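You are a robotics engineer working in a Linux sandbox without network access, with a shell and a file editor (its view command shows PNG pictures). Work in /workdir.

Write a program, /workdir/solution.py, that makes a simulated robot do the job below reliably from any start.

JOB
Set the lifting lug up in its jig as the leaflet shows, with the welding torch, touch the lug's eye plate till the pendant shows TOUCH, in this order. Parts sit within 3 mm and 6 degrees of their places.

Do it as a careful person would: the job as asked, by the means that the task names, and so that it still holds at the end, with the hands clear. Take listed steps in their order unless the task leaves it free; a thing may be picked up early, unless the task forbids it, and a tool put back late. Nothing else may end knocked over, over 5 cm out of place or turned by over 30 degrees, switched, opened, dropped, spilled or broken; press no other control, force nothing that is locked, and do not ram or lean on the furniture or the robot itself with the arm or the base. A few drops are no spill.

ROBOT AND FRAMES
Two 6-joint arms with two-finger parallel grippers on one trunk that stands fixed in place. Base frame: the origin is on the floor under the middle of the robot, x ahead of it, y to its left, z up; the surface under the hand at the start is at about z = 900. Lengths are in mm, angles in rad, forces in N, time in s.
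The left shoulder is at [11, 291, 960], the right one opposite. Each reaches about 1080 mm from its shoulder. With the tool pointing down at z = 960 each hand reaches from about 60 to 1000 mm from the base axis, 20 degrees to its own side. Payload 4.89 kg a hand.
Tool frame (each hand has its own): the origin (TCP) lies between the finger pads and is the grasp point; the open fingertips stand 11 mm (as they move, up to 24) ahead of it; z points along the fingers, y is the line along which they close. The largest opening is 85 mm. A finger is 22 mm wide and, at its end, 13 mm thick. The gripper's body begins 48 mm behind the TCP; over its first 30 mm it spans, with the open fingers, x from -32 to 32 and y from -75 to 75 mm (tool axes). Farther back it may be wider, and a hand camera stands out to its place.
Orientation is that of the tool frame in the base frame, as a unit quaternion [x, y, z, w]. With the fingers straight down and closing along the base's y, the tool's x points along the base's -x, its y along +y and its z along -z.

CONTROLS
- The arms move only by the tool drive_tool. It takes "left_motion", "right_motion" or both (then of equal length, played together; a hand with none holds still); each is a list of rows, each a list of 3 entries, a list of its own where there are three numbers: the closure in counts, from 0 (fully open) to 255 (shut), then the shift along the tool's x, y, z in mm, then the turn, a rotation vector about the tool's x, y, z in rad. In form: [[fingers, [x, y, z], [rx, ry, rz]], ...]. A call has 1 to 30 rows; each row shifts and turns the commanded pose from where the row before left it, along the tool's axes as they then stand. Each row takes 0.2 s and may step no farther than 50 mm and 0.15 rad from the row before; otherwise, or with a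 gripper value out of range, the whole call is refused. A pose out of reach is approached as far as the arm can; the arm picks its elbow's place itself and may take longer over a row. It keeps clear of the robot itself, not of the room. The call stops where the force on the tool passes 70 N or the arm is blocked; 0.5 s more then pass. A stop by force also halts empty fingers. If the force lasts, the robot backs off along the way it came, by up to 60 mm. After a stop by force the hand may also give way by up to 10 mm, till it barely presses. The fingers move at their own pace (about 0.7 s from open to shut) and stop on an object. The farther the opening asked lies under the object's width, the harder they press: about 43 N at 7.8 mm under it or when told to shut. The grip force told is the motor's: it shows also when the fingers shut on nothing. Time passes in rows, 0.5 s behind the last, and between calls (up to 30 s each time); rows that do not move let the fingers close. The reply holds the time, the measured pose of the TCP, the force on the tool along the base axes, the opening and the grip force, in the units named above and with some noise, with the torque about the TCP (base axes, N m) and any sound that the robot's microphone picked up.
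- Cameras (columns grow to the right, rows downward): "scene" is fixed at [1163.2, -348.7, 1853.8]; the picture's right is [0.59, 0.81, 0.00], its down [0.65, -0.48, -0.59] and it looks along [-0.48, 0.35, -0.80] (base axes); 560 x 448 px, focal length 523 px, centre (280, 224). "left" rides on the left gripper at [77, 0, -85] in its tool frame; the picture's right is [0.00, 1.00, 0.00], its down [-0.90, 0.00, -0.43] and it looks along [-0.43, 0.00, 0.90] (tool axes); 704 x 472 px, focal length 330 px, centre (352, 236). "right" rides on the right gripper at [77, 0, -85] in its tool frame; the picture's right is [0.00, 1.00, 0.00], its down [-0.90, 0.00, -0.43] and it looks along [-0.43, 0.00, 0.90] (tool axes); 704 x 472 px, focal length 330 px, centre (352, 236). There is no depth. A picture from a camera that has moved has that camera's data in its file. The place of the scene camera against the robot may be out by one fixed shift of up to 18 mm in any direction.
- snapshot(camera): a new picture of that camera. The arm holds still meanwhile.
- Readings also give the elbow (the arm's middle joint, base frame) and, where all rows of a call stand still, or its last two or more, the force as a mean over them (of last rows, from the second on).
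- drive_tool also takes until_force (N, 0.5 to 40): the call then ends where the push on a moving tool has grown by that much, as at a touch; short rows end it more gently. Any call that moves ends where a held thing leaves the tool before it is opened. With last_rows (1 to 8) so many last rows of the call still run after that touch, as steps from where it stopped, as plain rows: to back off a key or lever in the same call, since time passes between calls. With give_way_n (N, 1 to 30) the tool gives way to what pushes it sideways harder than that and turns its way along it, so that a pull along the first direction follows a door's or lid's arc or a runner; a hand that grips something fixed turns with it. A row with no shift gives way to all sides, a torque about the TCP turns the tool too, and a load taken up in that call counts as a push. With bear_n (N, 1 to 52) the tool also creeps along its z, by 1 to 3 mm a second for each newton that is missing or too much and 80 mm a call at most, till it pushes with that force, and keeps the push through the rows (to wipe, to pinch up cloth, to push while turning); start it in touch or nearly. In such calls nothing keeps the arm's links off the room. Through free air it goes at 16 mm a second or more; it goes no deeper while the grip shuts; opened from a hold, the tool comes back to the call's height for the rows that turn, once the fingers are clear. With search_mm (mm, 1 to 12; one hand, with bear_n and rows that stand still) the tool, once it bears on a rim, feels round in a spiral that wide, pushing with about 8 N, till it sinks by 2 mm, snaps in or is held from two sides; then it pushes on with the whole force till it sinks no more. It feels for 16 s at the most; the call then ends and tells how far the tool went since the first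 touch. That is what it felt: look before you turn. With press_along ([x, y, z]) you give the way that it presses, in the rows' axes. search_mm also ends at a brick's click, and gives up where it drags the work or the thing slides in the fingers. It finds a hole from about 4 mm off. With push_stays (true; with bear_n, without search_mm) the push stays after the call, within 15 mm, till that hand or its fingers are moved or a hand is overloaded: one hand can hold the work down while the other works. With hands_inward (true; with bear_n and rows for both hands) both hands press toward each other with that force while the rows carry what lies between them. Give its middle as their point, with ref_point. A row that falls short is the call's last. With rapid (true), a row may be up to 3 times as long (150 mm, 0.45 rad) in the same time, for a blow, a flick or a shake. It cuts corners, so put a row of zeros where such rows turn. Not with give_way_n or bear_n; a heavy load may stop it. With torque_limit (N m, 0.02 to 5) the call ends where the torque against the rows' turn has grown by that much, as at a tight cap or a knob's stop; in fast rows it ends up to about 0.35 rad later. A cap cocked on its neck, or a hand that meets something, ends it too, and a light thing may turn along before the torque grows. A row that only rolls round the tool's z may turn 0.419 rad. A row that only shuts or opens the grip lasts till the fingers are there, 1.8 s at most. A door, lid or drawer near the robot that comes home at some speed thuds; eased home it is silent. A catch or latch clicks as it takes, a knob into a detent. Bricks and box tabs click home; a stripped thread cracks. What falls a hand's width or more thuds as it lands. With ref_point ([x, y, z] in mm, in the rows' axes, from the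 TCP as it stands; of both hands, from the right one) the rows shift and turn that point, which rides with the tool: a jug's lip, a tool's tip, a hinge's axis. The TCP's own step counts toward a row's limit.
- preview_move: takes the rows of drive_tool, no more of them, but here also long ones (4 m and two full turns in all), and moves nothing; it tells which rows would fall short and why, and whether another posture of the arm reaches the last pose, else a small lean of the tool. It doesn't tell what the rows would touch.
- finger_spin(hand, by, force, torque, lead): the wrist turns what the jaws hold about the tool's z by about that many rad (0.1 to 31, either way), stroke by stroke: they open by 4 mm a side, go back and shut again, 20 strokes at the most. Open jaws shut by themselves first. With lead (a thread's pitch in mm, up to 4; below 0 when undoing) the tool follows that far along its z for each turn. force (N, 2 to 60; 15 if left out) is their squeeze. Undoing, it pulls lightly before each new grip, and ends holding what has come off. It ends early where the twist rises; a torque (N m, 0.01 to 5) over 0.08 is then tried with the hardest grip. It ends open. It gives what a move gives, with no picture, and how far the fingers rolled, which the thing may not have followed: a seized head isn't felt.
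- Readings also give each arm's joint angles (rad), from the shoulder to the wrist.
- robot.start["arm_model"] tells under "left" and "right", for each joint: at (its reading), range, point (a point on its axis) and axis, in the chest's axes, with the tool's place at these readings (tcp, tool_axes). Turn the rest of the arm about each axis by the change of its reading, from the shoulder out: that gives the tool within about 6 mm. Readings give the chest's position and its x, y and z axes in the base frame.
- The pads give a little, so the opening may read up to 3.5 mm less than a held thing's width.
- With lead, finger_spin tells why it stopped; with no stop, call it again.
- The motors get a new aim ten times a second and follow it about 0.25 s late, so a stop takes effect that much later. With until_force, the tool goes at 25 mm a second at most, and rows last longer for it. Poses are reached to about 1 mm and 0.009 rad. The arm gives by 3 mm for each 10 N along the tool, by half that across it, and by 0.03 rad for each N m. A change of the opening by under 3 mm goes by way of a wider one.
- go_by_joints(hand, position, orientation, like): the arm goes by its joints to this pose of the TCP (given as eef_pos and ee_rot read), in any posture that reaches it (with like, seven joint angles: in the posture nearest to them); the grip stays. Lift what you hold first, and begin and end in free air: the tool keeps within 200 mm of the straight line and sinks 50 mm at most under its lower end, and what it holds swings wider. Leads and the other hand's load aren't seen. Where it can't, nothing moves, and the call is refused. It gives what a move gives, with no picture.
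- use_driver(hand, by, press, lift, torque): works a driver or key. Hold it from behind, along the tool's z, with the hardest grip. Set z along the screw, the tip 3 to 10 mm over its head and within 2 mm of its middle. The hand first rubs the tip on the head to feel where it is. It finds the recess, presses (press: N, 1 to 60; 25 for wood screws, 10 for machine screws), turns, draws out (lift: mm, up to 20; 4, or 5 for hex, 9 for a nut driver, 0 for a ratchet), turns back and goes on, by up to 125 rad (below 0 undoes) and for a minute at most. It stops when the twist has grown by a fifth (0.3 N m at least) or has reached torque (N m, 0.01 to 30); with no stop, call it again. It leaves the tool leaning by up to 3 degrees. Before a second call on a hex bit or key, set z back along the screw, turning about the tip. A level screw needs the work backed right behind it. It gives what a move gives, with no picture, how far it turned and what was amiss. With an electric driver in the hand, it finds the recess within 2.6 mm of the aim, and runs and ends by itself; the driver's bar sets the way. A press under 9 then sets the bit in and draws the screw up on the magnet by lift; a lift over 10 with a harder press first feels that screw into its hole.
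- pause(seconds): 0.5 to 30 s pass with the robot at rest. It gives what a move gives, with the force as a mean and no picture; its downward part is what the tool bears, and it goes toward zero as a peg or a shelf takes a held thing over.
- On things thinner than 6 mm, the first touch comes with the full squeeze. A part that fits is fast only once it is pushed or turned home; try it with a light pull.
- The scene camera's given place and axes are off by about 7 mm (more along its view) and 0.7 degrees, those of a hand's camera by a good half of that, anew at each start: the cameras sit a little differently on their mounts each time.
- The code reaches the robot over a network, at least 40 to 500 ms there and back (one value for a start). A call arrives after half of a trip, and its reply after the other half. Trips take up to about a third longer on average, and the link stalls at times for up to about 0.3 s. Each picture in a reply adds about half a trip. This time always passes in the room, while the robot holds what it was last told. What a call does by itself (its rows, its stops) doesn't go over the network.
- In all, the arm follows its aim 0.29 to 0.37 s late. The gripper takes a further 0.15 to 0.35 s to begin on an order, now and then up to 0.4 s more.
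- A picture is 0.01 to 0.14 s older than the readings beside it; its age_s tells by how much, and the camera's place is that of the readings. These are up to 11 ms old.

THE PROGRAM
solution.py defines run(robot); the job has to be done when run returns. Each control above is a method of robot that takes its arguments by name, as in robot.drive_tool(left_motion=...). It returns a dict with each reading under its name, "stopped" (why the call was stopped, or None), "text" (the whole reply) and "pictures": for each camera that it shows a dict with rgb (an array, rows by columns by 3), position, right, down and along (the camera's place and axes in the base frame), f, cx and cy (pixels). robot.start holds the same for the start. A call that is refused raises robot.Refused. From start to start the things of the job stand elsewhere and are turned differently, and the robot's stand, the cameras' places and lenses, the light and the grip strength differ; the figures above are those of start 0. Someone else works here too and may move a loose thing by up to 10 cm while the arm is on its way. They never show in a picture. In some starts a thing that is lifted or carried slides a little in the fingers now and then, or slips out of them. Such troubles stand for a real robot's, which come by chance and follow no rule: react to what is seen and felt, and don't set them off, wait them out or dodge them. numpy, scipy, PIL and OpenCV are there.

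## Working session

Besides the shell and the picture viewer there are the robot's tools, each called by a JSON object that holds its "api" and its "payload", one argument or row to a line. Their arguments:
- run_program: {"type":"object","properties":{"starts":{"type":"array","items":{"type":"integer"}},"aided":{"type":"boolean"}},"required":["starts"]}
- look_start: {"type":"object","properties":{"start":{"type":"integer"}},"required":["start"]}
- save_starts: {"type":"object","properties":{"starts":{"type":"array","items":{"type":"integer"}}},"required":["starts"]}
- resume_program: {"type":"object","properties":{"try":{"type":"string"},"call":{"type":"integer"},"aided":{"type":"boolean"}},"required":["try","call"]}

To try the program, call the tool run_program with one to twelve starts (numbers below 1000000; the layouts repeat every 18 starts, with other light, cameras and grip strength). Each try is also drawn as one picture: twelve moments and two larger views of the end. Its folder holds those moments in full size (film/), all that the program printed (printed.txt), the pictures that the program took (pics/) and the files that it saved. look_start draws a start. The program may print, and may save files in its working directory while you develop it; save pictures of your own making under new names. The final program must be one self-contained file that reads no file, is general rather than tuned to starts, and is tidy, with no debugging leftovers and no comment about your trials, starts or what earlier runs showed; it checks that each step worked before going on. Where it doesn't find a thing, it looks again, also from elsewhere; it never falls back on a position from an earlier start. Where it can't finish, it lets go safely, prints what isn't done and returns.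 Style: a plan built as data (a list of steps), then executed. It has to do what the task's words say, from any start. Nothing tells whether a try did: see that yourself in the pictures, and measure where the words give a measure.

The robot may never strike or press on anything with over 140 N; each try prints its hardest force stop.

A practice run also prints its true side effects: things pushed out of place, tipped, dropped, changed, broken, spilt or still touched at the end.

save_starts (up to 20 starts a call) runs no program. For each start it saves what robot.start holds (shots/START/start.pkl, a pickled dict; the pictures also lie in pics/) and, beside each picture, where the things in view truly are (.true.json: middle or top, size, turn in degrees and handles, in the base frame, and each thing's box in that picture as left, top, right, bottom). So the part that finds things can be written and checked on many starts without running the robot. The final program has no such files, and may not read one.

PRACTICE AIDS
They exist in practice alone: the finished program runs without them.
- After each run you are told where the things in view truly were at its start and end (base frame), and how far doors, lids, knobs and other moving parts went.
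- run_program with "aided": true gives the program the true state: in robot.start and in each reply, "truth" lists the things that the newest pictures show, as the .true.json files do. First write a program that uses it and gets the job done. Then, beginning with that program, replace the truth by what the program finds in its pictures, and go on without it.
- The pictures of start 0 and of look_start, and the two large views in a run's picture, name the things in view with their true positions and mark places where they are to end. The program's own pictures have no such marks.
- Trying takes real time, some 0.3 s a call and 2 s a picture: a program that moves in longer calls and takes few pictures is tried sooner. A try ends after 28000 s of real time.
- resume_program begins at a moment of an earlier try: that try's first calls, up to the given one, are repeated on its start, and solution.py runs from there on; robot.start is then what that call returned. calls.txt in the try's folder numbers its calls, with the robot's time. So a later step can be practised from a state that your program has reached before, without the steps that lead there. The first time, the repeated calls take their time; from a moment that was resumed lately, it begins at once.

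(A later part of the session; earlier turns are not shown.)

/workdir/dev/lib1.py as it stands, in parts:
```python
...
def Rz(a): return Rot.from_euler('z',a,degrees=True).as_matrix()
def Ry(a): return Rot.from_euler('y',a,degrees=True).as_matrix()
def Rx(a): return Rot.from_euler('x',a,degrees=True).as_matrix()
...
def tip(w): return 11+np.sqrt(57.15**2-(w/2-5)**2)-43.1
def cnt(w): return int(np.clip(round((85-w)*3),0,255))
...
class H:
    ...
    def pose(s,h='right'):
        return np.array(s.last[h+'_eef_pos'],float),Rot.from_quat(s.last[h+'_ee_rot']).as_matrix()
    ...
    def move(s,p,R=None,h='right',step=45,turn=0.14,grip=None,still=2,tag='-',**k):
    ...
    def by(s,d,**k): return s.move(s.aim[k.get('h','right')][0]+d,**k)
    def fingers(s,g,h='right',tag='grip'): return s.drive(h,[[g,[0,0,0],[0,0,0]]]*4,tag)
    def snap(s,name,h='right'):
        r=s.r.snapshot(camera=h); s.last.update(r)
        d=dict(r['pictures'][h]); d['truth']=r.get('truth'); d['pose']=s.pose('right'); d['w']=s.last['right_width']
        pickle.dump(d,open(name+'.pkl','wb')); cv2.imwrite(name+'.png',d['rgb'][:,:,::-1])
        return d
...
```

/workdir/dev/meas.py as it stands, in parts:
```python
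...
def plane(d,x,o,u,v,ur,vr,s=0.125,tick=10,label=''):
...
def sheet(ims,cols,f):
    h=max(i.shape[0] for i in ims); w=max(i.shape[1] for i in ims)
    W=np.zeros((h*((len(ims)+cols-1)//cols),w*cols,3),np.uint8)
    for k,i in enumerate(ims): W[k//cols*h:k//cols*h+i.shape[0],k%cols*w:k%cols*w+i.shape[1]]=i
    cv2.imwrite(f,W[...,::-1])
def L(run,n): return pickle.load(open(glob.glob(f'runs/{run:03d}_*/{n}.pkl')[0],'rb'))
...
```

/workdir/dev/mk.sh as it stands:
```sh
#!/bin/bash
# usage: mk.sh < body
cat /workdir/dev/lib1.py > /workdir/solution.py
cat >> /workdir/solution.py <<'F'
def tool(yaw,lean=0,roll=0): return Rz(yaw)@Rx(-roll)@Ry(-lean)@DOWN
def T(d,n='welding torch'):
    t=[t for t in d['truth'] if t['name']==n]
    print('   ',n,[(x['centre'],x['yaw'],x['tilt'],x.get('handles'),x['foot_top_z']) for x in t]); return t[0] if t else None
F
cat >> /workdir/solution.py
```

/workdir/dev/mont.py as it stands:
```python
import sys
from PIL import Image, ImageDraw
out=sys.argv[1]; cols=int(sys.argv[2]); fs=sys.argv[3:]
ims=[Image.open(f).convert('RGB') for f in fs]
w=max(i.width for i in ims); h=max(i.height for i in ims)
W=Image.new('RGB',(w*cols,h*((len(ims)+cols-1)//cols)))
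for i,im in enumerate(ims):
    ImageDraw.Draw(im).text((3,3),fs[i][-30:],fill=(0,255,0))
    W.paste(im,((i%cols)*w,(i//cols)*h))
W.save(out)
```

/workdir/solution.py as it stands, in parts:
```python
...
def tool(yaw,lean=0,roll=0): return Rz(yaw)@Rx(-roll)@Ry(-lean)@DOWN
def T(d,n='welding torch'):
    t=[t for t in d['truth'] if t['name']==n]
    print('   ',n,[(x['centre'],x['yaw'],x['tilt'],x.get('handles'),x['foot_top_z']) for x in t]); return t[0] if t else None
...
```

{"api": "resume_program", "payload": {
  "try": "010_start3",
  "call": 115,
  "aided": true
}}

```text
start 3: the program ran to its end; ended at 253 s after 21 calls; force stops 0; side effects: torch/cap was pushed out of place; torch/cap is still touched; picture: runs/012_start3/film.png
truly, at the start (base frame, mm): lug jig middle [535.0, 115.0, 946.0], turned -90.0 degrees; slotted pad middle [456.0, -146.0, 912.0], turned -179.0 degrees; eye plate middle [583.0, -205.0, 949.0], turned -90.0 degrees; gusset middle [583.0, -52.0, 929.0], turned 0.0 degrees; gusset middle [583.0, -112.0, 929.0], turned 0.0 degrees; locating pin middle [511.0, -215.0, 930.0], turned -90.0 degrees; welding torch middle [904.0, 188.0, 917.0], turned 118.0 degrees; parts board middle [535.0, -150.0, 915.0], turned -90.0 degrees; arc enable button middle [682.0, -224.0, 961.0], slid to -0.0 (shut 0.0, open 2.0); clear button middle [683.0, -259.0, 963.0], slid to -0.0 (shut 0.0, open 2.0)
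truly, at the end (base frame, mm): lug jig middle [535.0, 115.0, 946.0], turned -90.0 degrees; slotted pad middle [525.0, 115.0, 920.0], turned 90.0 degrees; eye plate middle [526.0, 114.0, 955.0], turned -90.0 degrees; gusset middle [541.0, 114.0, 936.0], turned 0.0 degrees; locating pin middle [548.0, 115.0, 972.0], turned -89.0 degrees; welding torch middle [753.0, 80.0, 983.0], turned 93.0 degrees; torch nozzle middle [631.0, -14.0, 1020.0], turned 84.0 degrees; voltage trim knob middle [722.0, -214.0, 971.0], turned to -0.0 degrees (shut -90.0, open 90.0); parts board middle [534.0, -150.0, 915.0], turned -90.0 degrees; arc enable button middle [682.0, -224.0, 961.0], slid to -0.0 (shut 0.0, open 2.0); pendant power switch middle [762.0, -214.0, 964.0], turned to 12.0 degrees (shut -12.0, open 12.0); upright steel tab middle [732.0, 245.0, 929.0], turned -90.0 degrees; control pendant middle [731.0, -275.0, 933.0], turned -88.0 degrees; gas test button middle [685.0, -294.0, 961.0], slid to -0.0 (shut 0.0, open 2.0); steel base plate middle [691.0, 253.0, 905.0], turned -90.0 degrees; wire jog button middle [686.0, -329.0, 961.0], slid to -0.0 (shut 0.0, open 2.0)
truly, parts that move: arc enable button slides from 0 (shut) to 2 (open) mm: -0 at the start, -0 to -0 on the way, -0 at the end; clear button slides from 0 (shut) to 2 (open) mm: -0 at the start, -0 to -0 on the way, -0 at the end; voltage trim knob turns from -90 (shut) to 90 (open) degrees: -0 at the start, -0 to -0 on the way, -0 at the end; gas test button slides from 0 (shut) to 2 (open) mm: -0 at the start, -0 to -0 on the way, -0 at the end; wire jog button slides from 0 (shut) to 2 (open) mm: -0 at the start, -0 to -0 on the way, -0 at the end; jog direction switch turns from -12 (shut) to 12 (open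) degrees: -12 at the start, -12 to -12 on the way, -12 at the end; pendant power switch turns from -12 (shut) to 12 (open) degrees: 12 at the start, 12 to 12 on the way, 12 at the end; emergency stop button slides from 0 (shut) to 5 (open) mm: 0 at the start, 0 to 0 on the way, 0 at the end
down [865.8  61.  930.1] e [-2.72  1.06 -0.06] [0.09 0.22 0.15] F [0.1, -0.2, -0.11] M [-0.02, 0.01, 0.0] w 50.4 0.1  
down [868.4  59.3 930.3] e [-2.84  0.41  0.09] [0.09 0.22 0.15] F [-0.16, 0.09, -0.01] M [0.0, -0.02, -0.01] w 50.4 0.1  
grip [867.9  59.5 930.7] e [-3.34  0.61  0.49] [0.08 0.33 0.05] F [-0.96, 1.0, 0.73] M [0.22, -0.01, 0.02] w 25.3 38.8  
lift [858.4  49.  964.9] e [-2.84  0.11 -0.31] [ 0.04 -0.   -0.82] F [1.89, 1.27, -5.08] M [-0.18, -0.06, -0.39] w 25.7 38.8  
    welding torch [([899.0, 173.0, 938.0], 117.0, 84, [[945.0, 213.0, 931.0]], [901.0, 975.0])]
lift [851.3  38.6 997.6] e [ 0.06 -0.29 -2.61] [ 0.05 -0.22 -1.42] F [3.48, 1.61, -5.23] M [-0.22, -0.21, -0.74] w 25.7 38.6  
    welding torch [([894.0, 160.0, 960.0], 115.0, 80, [[941.0, 198.0, 949.0]], [909.0, 1012.0])]
lift [ 841.3   26.8 1034.4] e [ 0.06 -2.09 -0.81] [ 0.07 -0.56 -1.78] F [4.94, 2.43, -6.37] M [-0.23, -0.37, -0.94] w 25.9 38.4  
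    welding torch [([887.0, 145.0, 986.0], 114.0, 77, [[935.0, 180.0, 970.0]], [919.0, 1053.0])]
drag [ 779.5   14.8 1033.1] e [-1.74  0.91 -2.11] [ 0.15 -0.54 -1.54] F [6.48, 3.21, -6.44] M [-0.19, -0.36, -0.77] w 27.6 38.6  
    welding torch [([841.0, 127.0, 982.0], 107.0, 80, [[894.0, 156.0, 969.0]], [916.0, 1049.0])]
drag [ 721.3    0.1 1033.3] e [ 0.06  1.21 -1.91] [ 0.25 -0.53 -1.39] F [8.61, 4.08, -6.95] M [-0.15, -0.33, -0.76] w 29.4 38.8  
    welding torch [([797.0, 104.0, 981.0], 101.0, 82, [[853.0, 127.0, 969.0]], [916.0, 1045.0])]
drag [ 662.2  -15.8 1033.4] e [ 0.96  0.31 -1.81] [ 0.34 -0.51 -1.26] F [11.29, 4.84, -7.34] M [-0.04, -0.26, -0.65] w 30.0 38.5  
    welding torch [([753.0, 80.0, 983.0], 93.0, 86, [[811.0, 96.0, 974.0]], [924.0, 1041.0])]
```

```bash
cd /workdir/runs/012_start3; python3 ../../dev/mont.py /tmp/m.png 3 a1.png a3.png a5.png a22.png a40.png a42.png
```

```text
(no output)
```

View /tmp/m.png

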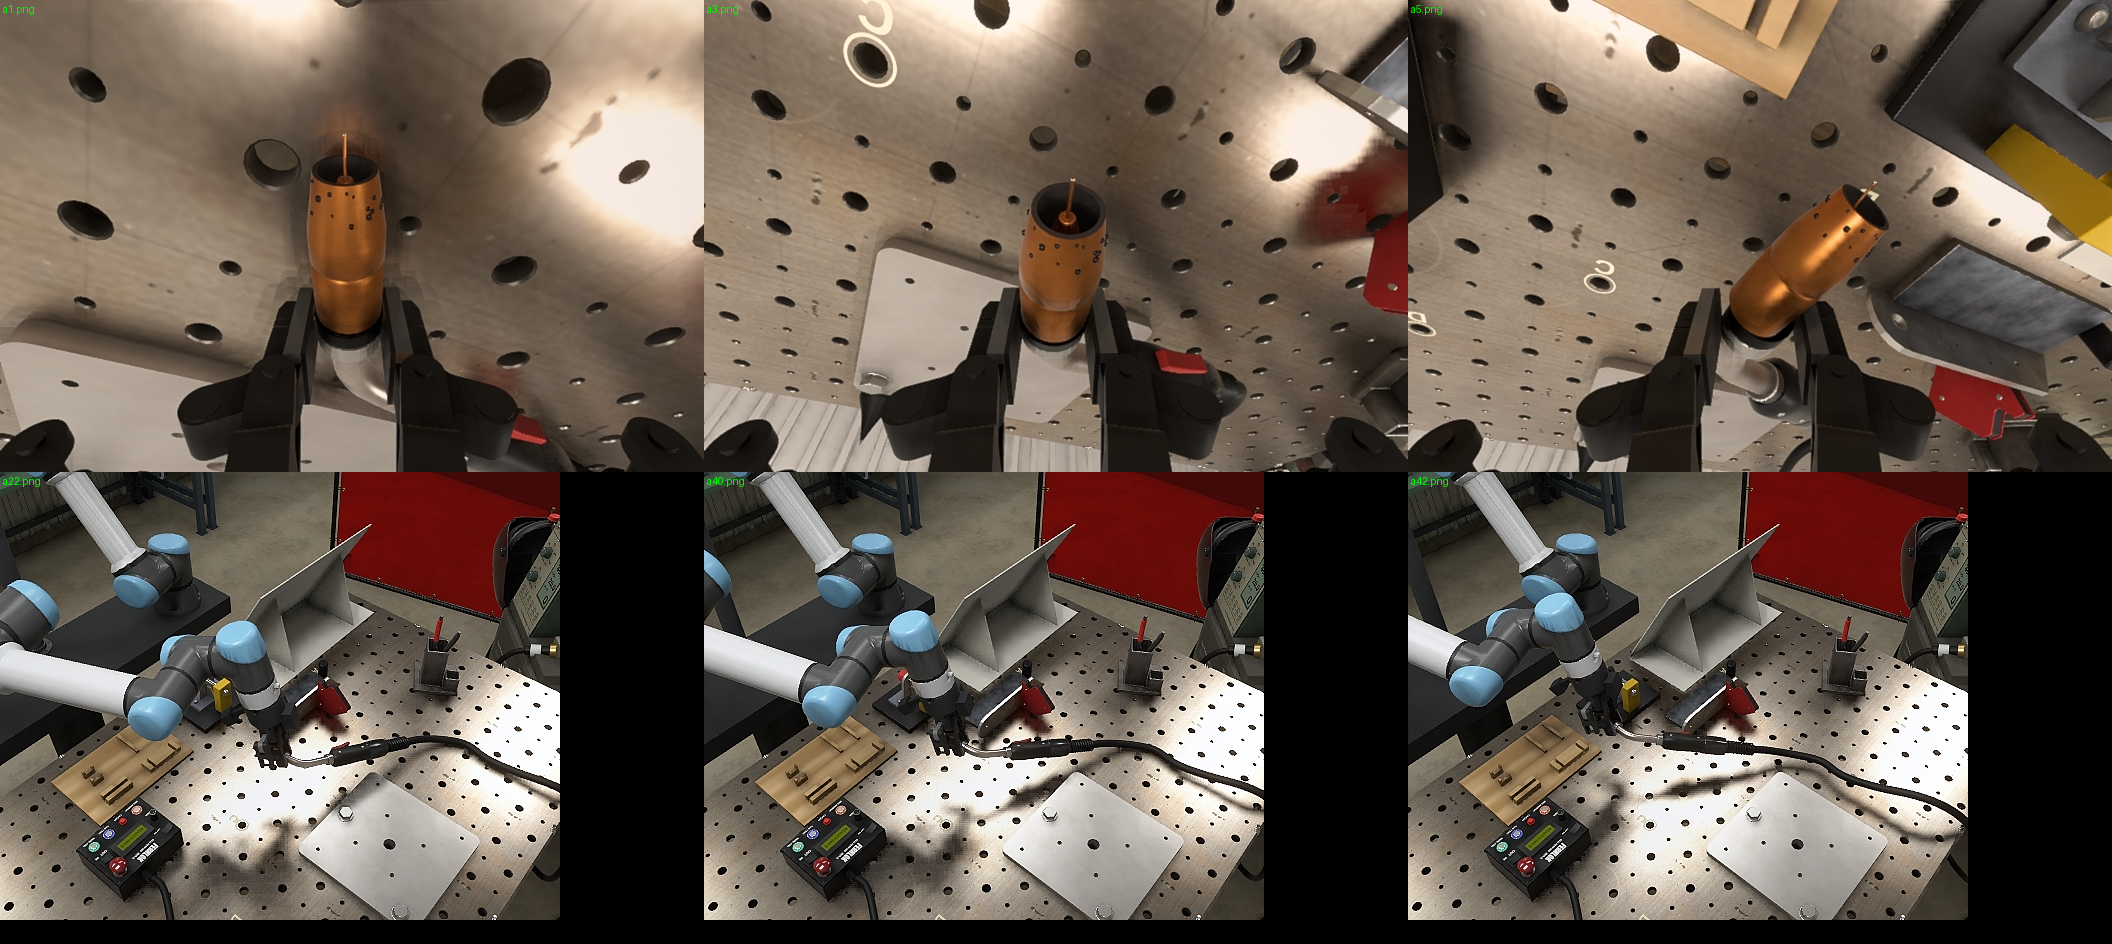

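```bash
cd /workdir; cat > /tmp/a.py <<'E'
import sys; sys.path.insert(0,'dev')
from meas import *
from lib1 import Rz
x=np.load('dev/x6.npy')
ims=[]
for n in ['t0','t1','t2','t3']:
    d=L(6,n); print(n,np.round(d['position']),np.round(d['along'],2))
    ims.append(plane(d,x,[850,129,917],Rz(73)[:,0],Rz(73)[:,1],(-245,-65),(-45,95),s=0.22))
sheet(ims,2,'/tmp/m.png')
E
python3 /tmp/a.py
```

```text
t0 [ 718.  -60. 1115.] [ 0.16  0.11 -0.98]
t1 [ 634. -123. 1057.] [ 0.58  0.41 -0.7 ]
t2 [ 714.  -38. 1127.] [ 0.41  0.41 -0.82]
t3 [ 699.   -4. 1126.] [ 0.5   0.51 -0.7 ]
```

View /tmp/m.png

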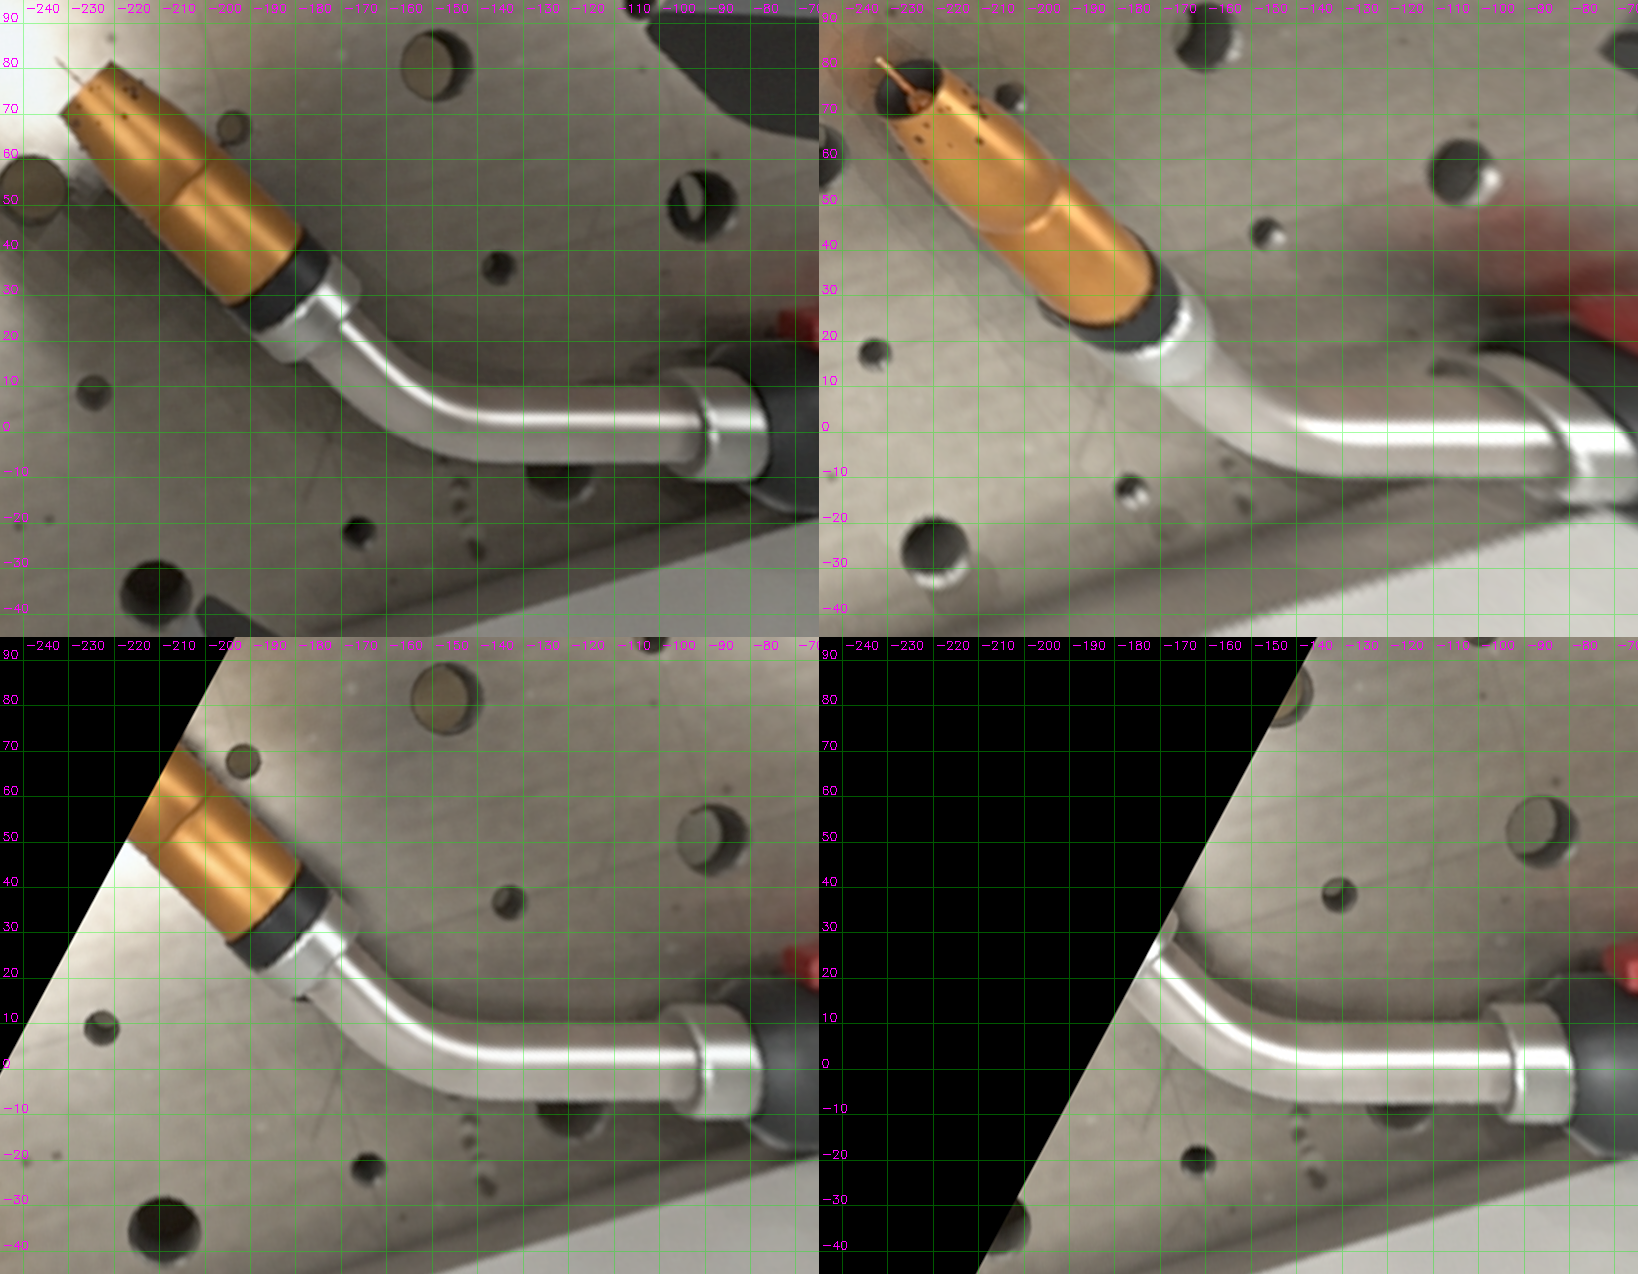

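```bash
cd /workdir; dev/mk.sh <<'E'
def run(robot):
    h=H(robot); O=np.array([100,100,0.])
    h.move([650,0,1120],tool(100),grip=cnt(45)); 
    R=tool(38,30); P=np.array([950,229,917.])+Rz(73)@[-163,10,0]; G=P-R[:,2]*(tip(17)-11)
    h.move(G+[-60,-30,100],R); h.move(G-R[:,2]*50); h.move(G,until_force=10,tag='down'); h.by(G-h.pose()[0],until_force=10,tag='down'); h.fingers(255); h.snap('a1')
    for i,(p,yaw,sl,ro,lean) in enumerate([((740,-40,960),66,6,0,25),((680,-50,1010),56,12,0,10),((620,-50,1050),46,14,15,0),((570,-40,1070),38,14,35,0),((530,-20,1070),33,14,55,0)]):
        F=Rz(yaw)@Ry(sl)@Rx(-ro); R=F@Rz(-73)@tool(38,lean)
        h.move(O+p-R[:,2]*13,R,step=10,turn=.05,still=3,tag='go'); T(h.snap(f's{i}','scene')); h.snap(f'h{i}')
        print('   M in tool',R.T@h.last['right_moment'],'in torch',F.T@h.last['right_moment'],h.last['right_joint angles'])
E
```

```text
(no output)
```

{"api": "resume_program", "payload": {
  "try": "010_start3",
  "call": 115,
  "aided": true
}}

```text
start 3: the program ran to its end; ended at 251 s after 22 calls; force stops 0; side effects: lug leaflet is still touched; picture: runs/013_start3/film.png
truly, at the start (base frame, mm): lug jig middle [535.0, 115.0, 946.0], turned -90.0 degrees; slotted pad middle [456.0, -146.0, 912.0], turned -179.0 degrees; eye plate middle [583.0, -205.0, 949.0], turned -90.0 degrees; gusset middle [583.0, -52.0, 929.0], turned 0.0 degrees; gusset middle [583.0, -112.0, 929.0], turned 0.0 degrees; locating pin middle [511.0, -215.0, 930.0], turned -90.0 degrees; welding torch middle [904.0, 188.0, 917.0], turned 118.0 degrees; parts board middle [535.0, -150.0, 915.0], turned -90.0 degrees; arc enable button middle [682.0, -224.0, 961.0], slid to -0.0 (shut 0.0, open 2.0); clear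 button middle [683.0, -259.0, 963.0], slid to -0.0 (shut 0.0, open 2.0)
truly, at the end (base frame, mm): lug jig middle [535.0, 115.0, 946.0], turned -90.0 degrees; slotted pad middle [525.0, 115.0, 920.0], turned 90.0 degrees; eye plate middle [526.0, 114.0, 955.0], turned -90.0 degrees; gusset middle [541.0, 114.0, 936.0], turned 0.0 degrees; gusset middle [510.0, 114.0, 936.0], turned 180.0 degrees; locating pin middle [548.0, 115.0, 972.0], turned -89.0 degrees; welding torch middle [710.0, 142.0, 1018.0], turned 79.0 degrees; torch nozzle middle [572.0, 85.0, 1063.0], turned 79.0 degrees; torch trigger middle [720.0, 140.0, 1020.0], turned to -0.0 degrees (shut 0.0, open 9.0); upright steel tab middle [732.0, 245.0, 929.0], turned -90.0 degrees; steel base plate middle [691.0, 253.0, 905.0], turned -90.0 degrees; red welding magnet middle [780.0, 282.0, 943.0], turned 0.0 degrees; parts board middle [534.0, -150.0, 915.0], turned -90.0 degrees; short stop pin middle [679.0, 370.0, 910.0], turned -90.0 degrees; voltage trim knob middle [722.0, -214.0, 971.0], turned to -0.0 degrees (shut -90.0, open 90.0); arc enable button middle [682.0, -224.0, 961.0], slid to -0.0 (shut 0.0, open 2.0)
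truly, parts that move: arc enable button slides from 0 (shut) to 2 (open) mm: -0 at the start, -0 to -0 on the way, -0 at the end; clear button slides from 0 (shut) to 2 (open) mm: -0 at the start, -0 to -0 on the way, -0 at the end; voltage trim knob turns from -90 (shut) to 90 (open) degrees: -0 at the start, -0 to -0 on the way, -0 at the end; pendant power switch turns from -12 (shut) to 12 (open) degrees: 12 at the start, 12 to 12 on the way, 12 at the end; gas test button slides from 0 (shut) to 2 (open) mm: -0 at the start, -0 to -0 on the way, -0 at the end; torch trigger turns from 0 (shut) to 9 (open) degrees: -0 at the start, -0 to -0 on the way, -0 at the end
down [885.2  73.  929.5] e [-2.09  1.25  0.43] [0.31 0.07 0.04] F [0.1, 0.11, 0.12] M [-0.01, 0.02, 0.02] w 45.5 0.1  
down [887.   70.8 929.7] e [-2.37  0.29  1.05] [0.31 0.07 0.04] F [-0.11, -0.1, 0.15] M [0.05, 0.0, -0.01] w 45.5 0.1  
grip [887.2  71.  930.9] e [-2.17  0.49  2.25] [0.31 0.07 0.04] F [0.12, 0.55, 2.18] M [-0.03, 0.02, -0.03] w 18.0 38.7  
go [836.1  58.8 969.1] e [ 0.3   0.48 -3.09] [ 0.22 -0.3  -0.98] F [4.28, 2.23, -4.93] M [-0.06, -0.24, -0.52] w 18.4 38.9  
    welding torch [([870.0, 167.0, 941.0], 109.0, 85, [[922.0, 200.0, 934.0]], [901.0, 980.0])]
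   M in tool [ 0.35 -0.14  0.44] in torch [-0.19 -0.04 -0.54] [0.408, 0.911, 0.0, 0.813, 2.087, 1.585, -0.131]
go [ 780.3   52.7 1020.7] e [ 0.9   1.27 -2.21] [-0.13 -0.84 -0.42] F [5.6, 2.91, -6.08] M [-0.06, -0.51, -0.31] w 17.8 38.6  
    welding torch [([826.0, 150.0, 982.0], 99.0, 74, [[880.0, 172.0, 965.0]], [917.0, 1046.0])]
   M in tool [ 0.24 -0.41  0.36] in torch [-0.38 -0.24 -0.4 ] [0.461, 1.079, 0.0, 0.234, 1.318, 1.698, 0.091]
go [ 734.7   54.1 1049.9] e [ 15.01  -0.42 -12.28] [ 3.96 -0.9   2.12] F [7.4, 4.2, -7.5] M [0.07, -0.47, -0.15] w 17.5 38.4  
    welding torch [([790.0, 140.0, 1001.0], 93.0, 77, [[848.0, 155.0, 985.0]], [929.0, 1073.0])]
   M in tool [ 0.02 -0.39  0.31] in torch [-0.24 -0.31 -0.31] [0.529, 1.117, 0.0, 0.072, 1.086, 1.843, 0.286]
go [ 667.5   66.3 1080.6] e [ 0.06 -1.16  0.27] [-0.13  0.96  0.72] F [9.92, 4.2, -8.6] M [0.11, 0.11, 0.28] w 17.5 38.8  
    welding torch [([739.0, 131.0, 1021.0], 85.0, 90, [[800.0, 138.0, 1013.0]], [952.0, 1090.0])]
   M in tool [-0.16 -0.09 -0.26] in torch [ 0.08 -0.16  0.26] [0.679, 0.986, 0.0, 0.314, 1.042, 2.171, 0.611]
go [ 627.8   90.6 1077.8] e [2.09 0.69 0.56] [0.09 1.18 0.87] F [12.28, 3.81, -8.78] M [0.26, 0.25, 0.31] w 16.8 38.9  
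    welding torch [([710.0, 142.0, 1018.0], 79.0, 96, [[772.0, 147.0, 1015.0]], [921.0, 1115.0])]
   M in tool [-0.38 -0.07 -0.28] in torch [ 0.27 -0.28  0.28] [0.799, 1.045, 0.0, 0.293, 0.833, 2.44, 0.922]
```

```bash
cd /workdir/runs/013_start3; python3 ../../dev/mont.py /tmp/m.png 3 a1.png h1.png h4.png s1.png s3.png s4.png
```

```text
(no output)
```

View /tmp/m.png

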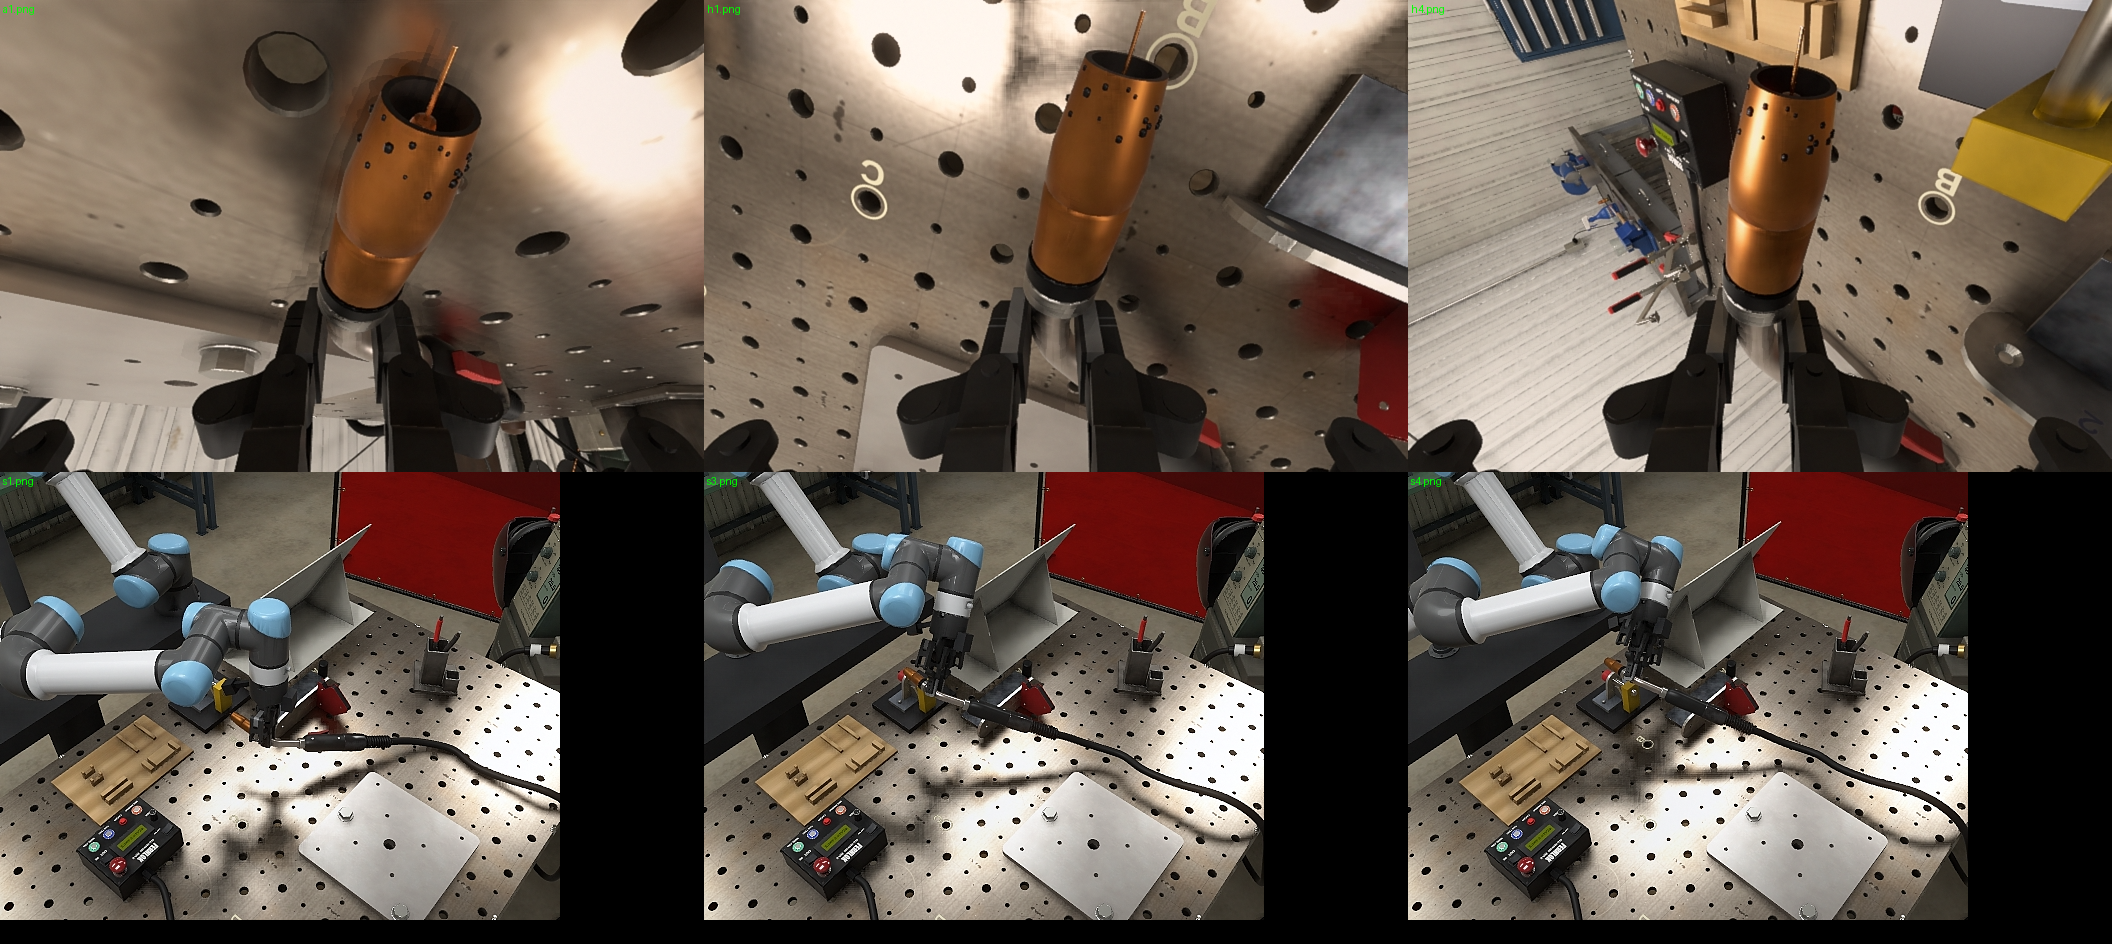

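```bash
cd /workdir; cat runs/013_start3/calls.txt | tail -24 | tr '\n' ';'; cat > /tmp/a.py <<'E'
import sys; sys.path.insert(0,'dev')
from meas import *
x=np.load('dev/x5.npy'); print(x[:8])
for n,uv in (('a1',(455,47)),('h1',(440,11)),('h4',(393,27))):
    d=L(13,n); c,R,f,k=cam(d,x); p,Rt=d['pose']
    v=R@np.array([(uv[0]-351.5)/f,(uv[1]-235.5)/f,1]); v/=np.linalg.norm(v)
    g=p+Rt[:,2]*13; b=(g-c)@v; s=b+np.sqrt(b*b-(g-c)@(g-c)+99**2)
    print(n,c+s*v,Rt.T@(c+s*v-p),s,Rt.T@(c-p))
E
python3 /tmp/a.py
```

```text
114 219.1 s drive_tool;115 217.3 s snapshot;116 220.9 s drive_tool;117 224.0 s drive_tool;118 225.7 s drive_tool;119 229.0 s drive_tool;120 230.4 s drive_tool;121 232.7 s drive_tool;122 233.0 s snapshot;123 236.2 s drive_tool;124 236.4 s snapshot;125 236.7 s snapshot;126 240.2 s drive_tool;127 240.4 s snapshot;128 240.8 s snapshot;129 243.2 s drive_tool;130 243.4 s snapshot;131 243.8 s snapshot;132 247.0 s drive_tool;133 247.3 s snapshot;134 247.7 s snapshot;135 250.8 s drive_tool;136 251.0 s snapshot;137 251.3 s snapshot;[ 1.36539578e+00 -5.24499968e+00 -3.77275818e+00  3.09091434e-03
 -1.35067306e-03  5.07011427e-03  0.00000000e+00  0.00000000e+00]
a1 [815.53854603  57.35619549 859.70797832] [91.91236443 33.05136123 29.1469745 ] 119.93042606770354 [ 82.9996717    1.19776074 -86.13190102]
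h1 [nan nan nan] [nan nan nan] nan [ 83.25770382   0.98737173 -85.73382382]
h4 [ 545.92008578   55.51334427 1028.76495942] [97.06874142 13.27899949 27.22419107] 114.6445155987875 [ 83.28126253   0.98003788 -85.9217586 ]/tmp/a.py:7: RuntimeWarning: invalid value encountered in sqrt
  g=p+Rt[:,2]*13; b=(g-c)@v; s=b+np.sqrt(b*b-(g-c)@(g-c)+99**2)
```

```bash
cd /workdir; dev/mk.sh <<'E'
def run(robot):
    h=H(robot); h.grip['right']=255
    F=Rz(30)@Ry(14)@Rx(-35); R=F@Rz(-73)@tool(38,10)
    t=np.array([92,9,-13.])
    h.move(np.array([524,108,1035])-R@t,R,step=10,turn=.05,still=3,tag='go'); h.snap('h0'); d=h.snap('s0','scene'); T(d); T(d,'torch nozzle')
    h.by([0,0,-25],step=5,still=3,tag='go'); h.snap('h1'); d=h.snap('s1','scene'); T(d); T(d,'torch nozzle')
    h.by([0,0,-30],step=1.5,still=0,until_force=2,tag='touch'); h.snap('h2'); d=h.snap('s2','scene'); T(d); T(d,'torch nozzle')
    print(robot.pause(seconds=2)['text']); h.snap('s3','scene')
    h.by([0,0,15],step=5,tag='up'); h.snap('s4','scene'); robot.pause(seconds=8); h.snap('s5','scene')
E
```

```text
(no output)
```

{"api": "resume_program", "payload": {
  "try": "013_start3",
  "call": 134,
  "aided": true
}}

```text
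start 3: the program ran to its end; ended at 272 s after 15 calls; force stops 0; side effects: none; picture: runs/014_start3/film.png
truly, at the start (base frame, mm): lug jig middle [535.0, 115.0, 946.0], turned -90.0 degrees; slotted pad middle [456.0, -146.0, 912.0], turned -179.0 degrees; eye plate middle [583.0, -205.0, 949.0], turned -90.0 degrees; gusset middle [583.0, -52.0, 929.0], turned 0.0 degrees; gusset middle [583.0, -112.0, 929.0], turned 0.0 degrees; locating pin middle [511.0, -215.0, 930.0], turned -90.0 degrees; welding torch middle [904.0, 188.0, 917.0], turned 118.0 degrees; parts board middle [535.0, -150.0, 915.0], turned -90.0 degrees; arc enable button middle [682.0, -224.0, 961.0], slid to -0.0 (shut 0.0, open 2.0); clear button middle [683.0, -259.0, 963.0], slid to -0.0 (shut 0.0, open 2.0)
truly, at the end (base frame, mm): lug jig middle [535.0, 115.0, 946.0], turned -90.0 degrees; slotted pad middle [525.0, 115.0, 920.0], turned 90.0 degrees; eye plate middle [526.0, 114.0, 955.0], turned -90.0 degrees; gusset middle [541.0, 114.0, 936.0], turned 0.0 degrees; gusset middle [510.0, 114.0, 936.0], turned 180.0 degrees; locating pin middle [548.0, 115.0, 972.0], turned -89.0 degrees; welding torch middle [703.0, 162.0, 983.0], turned 78.0 degrees; torch nozzle middle [562.0, 104.0, 1017.0], turned 78.0 degrees; torch trigger middle [712.0, 159.0, 984.0], turned to -0.0 degrees (shut 0.0, open 9.0); upright steel tab middle [732.0, 245.0, 929.0], turned -90.0 degrees; steel base plate middle [691.0, 253.0, 905.0], turned -90.0 degrees; red welding magnet middle [780.0, 282.0, 943.0], turned 0.0 degrees; parts board middle [534.0, -150.0, 915.0], turned -90.0 degrees; short stop pin middle [679.0, 370.0, 910.0], turned -90.0 degrees; voltage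 trim knob middle [722.0, -214.0, 971.0], turned to -0.0 degrees (shut -90.0, open 90.0); arc enable button middle [682.0, -224.0, 961.0], slid to -0.0 (shut 0.0, open 2.0)
truly, parts that move: arc enable button slides from 0 (shut) to 2 (open) mm: -0 at the start, -0 to -0 on the way, -0 at the end; clear button slides from 0 (shut) to 2 (open) mm: -0 at the start, -0 to -0 on the way, -0 at the end; voltage trim knob turns from -90 (shut) to 90 (open) degrees: -0 at the start, -0 to -0 on the way, -0 at the end; pendant power switch turns from -12 (shut) to 12 (open) degrees: 12 at the start, 12 to 12 on the way, 12 at the end; gas test button slides from 0 (shut) to 2 (open) mm: -0 at the start, -0 to -0 on the way, -0 at the end; torch trigger turns from 0 (shut) to 9 (open) degrees: -0 at the start, -0 to -0 on the way, -0 at the end
go [ 617.1  105.5 1052.8] e [ 1.76  0.02 -1.31] [-0.18  0.14 -0.16] F [13.73, 4.37, -8.72] M [0.14, 0.11, 0.13] w 17.6 38.8  
    welding torch [([701.0, 163.0, 1001.0], 77.0, 94, [[762.0, 164.0, 997.0]], [925.0, 1076.0])]
    torch nozzle [([559.0, 108.0, 1038.0], 77.0, 94, None, [1020.0, 1056.0])]
go [ 616.3  105.  1028.7] e [ 0.96 -0.48 -0.41] [ 0.05 -0.28  0.01] F [12.81, 4.15, -7.96] M [0.17, -0.12, 0.18] w 17.6 38.5  
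    welding torch [([701.0, 163.0, 978.0], 77.0, 94, [[762.0, 164.0, 974.0]], [901.0, 1054.0])]
    torch nozzle [([559.0, 107.0, 1013.0], 77.0, 94, None, [996.0, 1031.0])]
touch [ 619.5  104.3 1019.6] e [ 4.16 -1.18 20.49] [ 0.26 -0.67  0.3 ] F [9.6, 2.8, -6.0] M [0.18, 0.01, 0.28] w 17.6 38.8 stopped in row 9 (right hand): the force on the tool changed by as much as was asked; the commanded pose now lies on the row's line, as far along as the tool got 
    welding torch [([704.0, 164.0, 971.0], 77.0, 95, [[765.0, 167.0, 969.0]], [895.0, 1047.0])]
    torch nozzle [([562.0, 105.0, 1003.0], 77.0, 95, None, [985.0, 1021.0])]
time: 260.5
left_eef_pos: [246.3, 331.2, 1330.3]
left_ee_rot: [0.0, 1.0, 0.0, 0.0]
left_contact_force: [0.6, -0.6, 0.1]
left_mean force: [-0.13, -0.03, -0.08]
left_moment: [0.01, 0.0, 0.02]
left_width: 85.1
left_grasp_force: 0.1
left_joint angles: [-0.262, -0.592, 0.0, 1.438, 0.846, 1.571, -0.262]
left_elbow: [-166.5, 349.1, 1313.4]
right_eef_pos: [619.7, 104.3, 1019.5]
right_ee_rot: [-0.023, 0.938, -0.311, 0.152]
right_contact_force: [10.5, 3.8, -5.7]
right_mean force: [10.07, 3.19, -6.05]
right_moment: [0.17, 0.0, 0.26]
right_width: 17.6
right_grasp_force: 38.7
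right_joint angles: [0.775, 0.864, 0.0, 0.728, 1.347, 2.241, 0.81]
right_elbow: [284.1, -189.0, 1237.7]
chest position: [0.4, 0.1, 959.8]
chest axes: [[1.0, 0.0, -0.0004], [0.0, 1.0, -0.0001], [0.0004, 0.0001, 1.0]]
up [ 619.1  102.4 1032.5] e [-0.4 -1.9 -2.1] [-0.12  0.32 -0.12] F [11.55, 3.25, -7.88] M [0.05, 0.2, 0.2] w 17.6 38.8
```

```bash
cd /workdir/runs/014_start3; cat > /tmp/a.py <<'E'
from PIL import Image
for i in range(6): Image.open(f's{i}.png').crop((90,320,190,400)).resize((500,400),Image.BICUBIC).save(f'/tmp/p{i}.png')
Image.open('s2.png').crop((160,100,420,310)).resize((650,470),Image.BICUBIC).save(f'/tmp/q.png')
E
python3 /tmp/a.py; python3 ../../dev/mont.py /tmp/m.png 3 h1.png h2.png /tmp/q.png /tmp/p1.png /tmp/p3.png /tmp/p5.png
```

```text
(no output)
```

View /tmp/m.png

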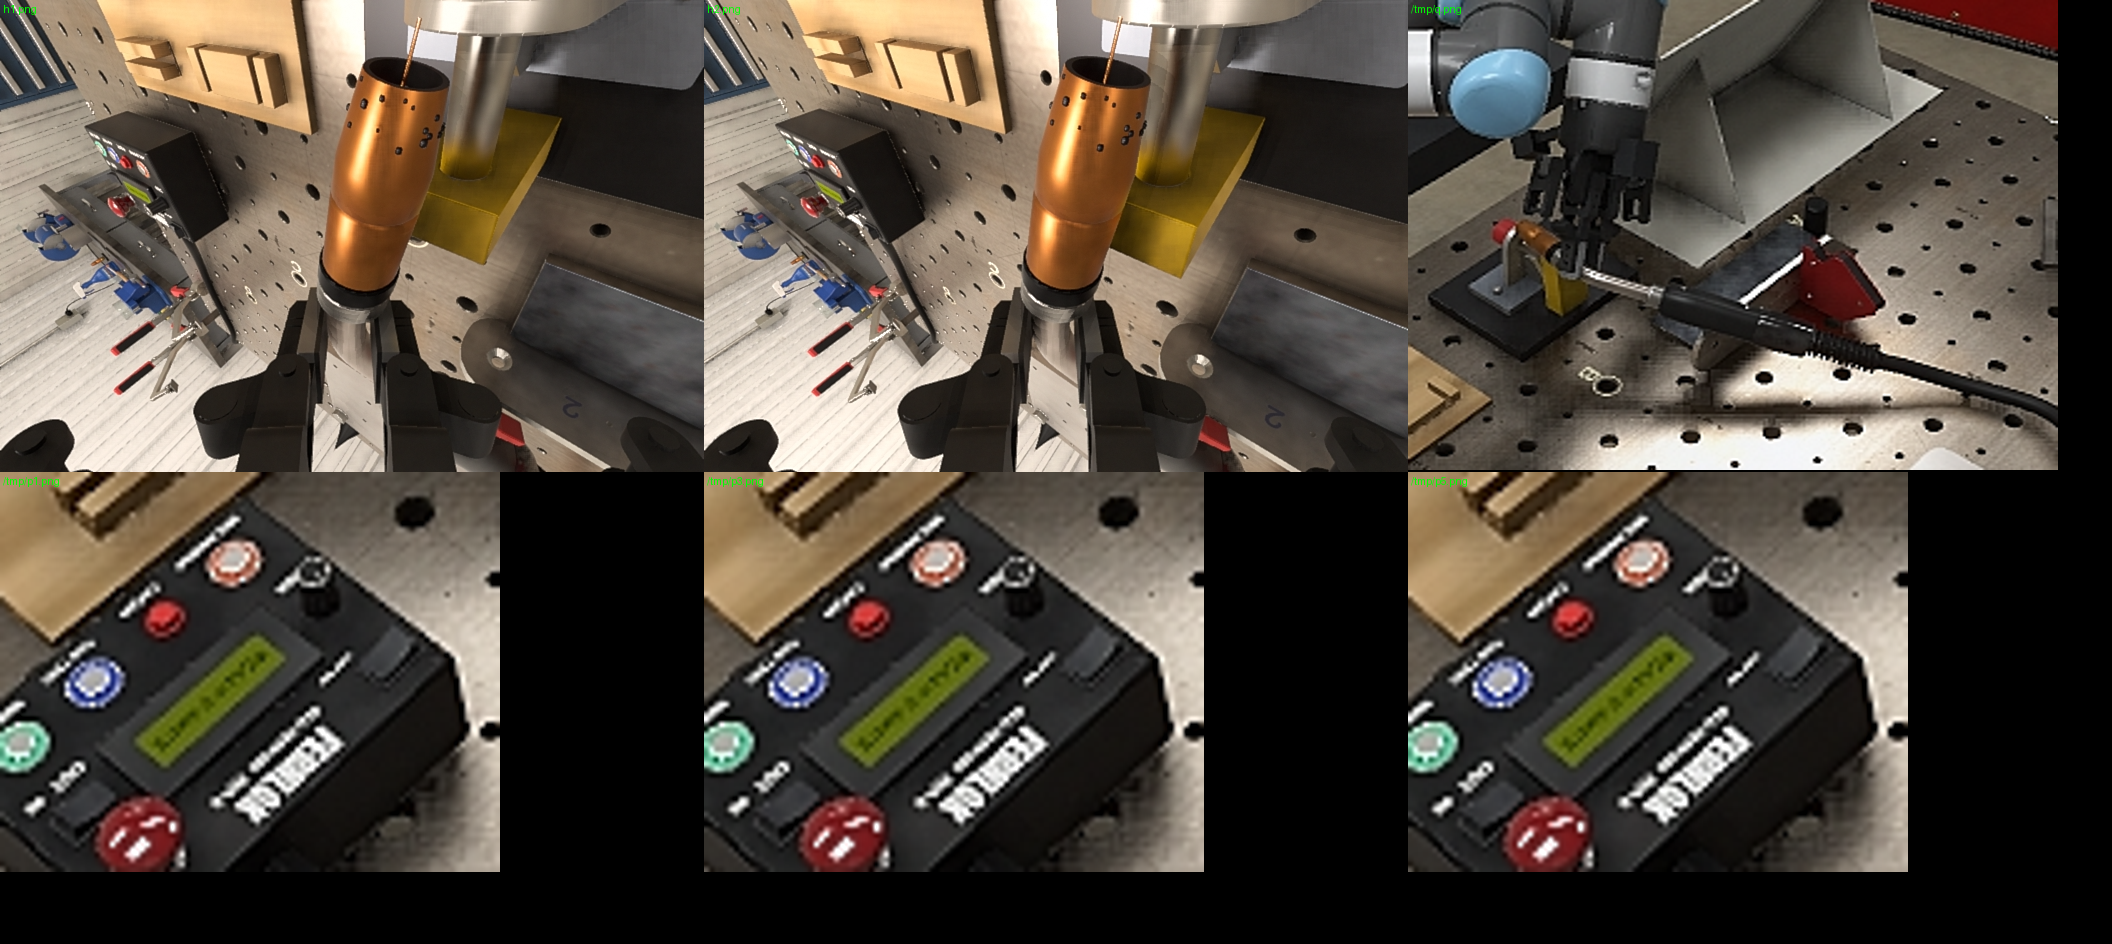

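```bash
cd /workdir
tail -16 runs/014_start3/calls.txt | tr '\n' ';'; dev/mk.sh <<'E'
def run(robot):
    h=H(robot); h.grip['right']=255
    F=Rz(30)@Ry(14)@Rx(-48); R=F@Rz(-73)@tool(38,12)
    t=np.array([92,9,-13.]); p,Q=h.pose(); tp=p+Q@t
    h.move(tp+[-14,3,5]-R@t,R,step=5,turn=.05,still=3,tag='go'); h.snap('h0'); d=h.snap('s0','scene'); T(d); T(d,'torch nozzle')
    h.by([0,0,-30],step=1.5,still=0,until_force=2.5,tag='touch'); h.snap('h1'); d=h.snap('s1','scene'); T(d); T(d,'torch nozzle')
    r=robot.pause(seconds=2); print(r.get('sound')); h.snap('s2','scene')
    h.by([0,0,12],step=5,tag='up'); h.snap('s3','scene')
    h.by([13,1,0],step=5,tag='back'); h.snap('h2')
    h.by([0,0,-30],step=1.5,still=0,until_force=2.5,tag='touch'); h.snap('h3'); d=h.snap('s4','scene'); T(d); T(d,'torch nozzle')
    r=robot.pause(seconds=2); print(r.get('sound')); h.snap('s5','scene')
E
```

```text
134 247.4 s snapshot;135 250.6 s drive_tool;136 250.8 s snapshot;137 251.2 s snapshot;138 253.8 s drive_tool;139 254.1 s snapshot;140 254.4 s snapshot;141 257.1 s drive_tool;142 257.3 s snapshot;143 257.7 s snapshot;144 260.5 s pause;145 260.7 s snapshot;146 262.7 s drive_tool;147 262.9 s snapshot;148 271.8 s pause;149 272.0 s snapshot;
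```

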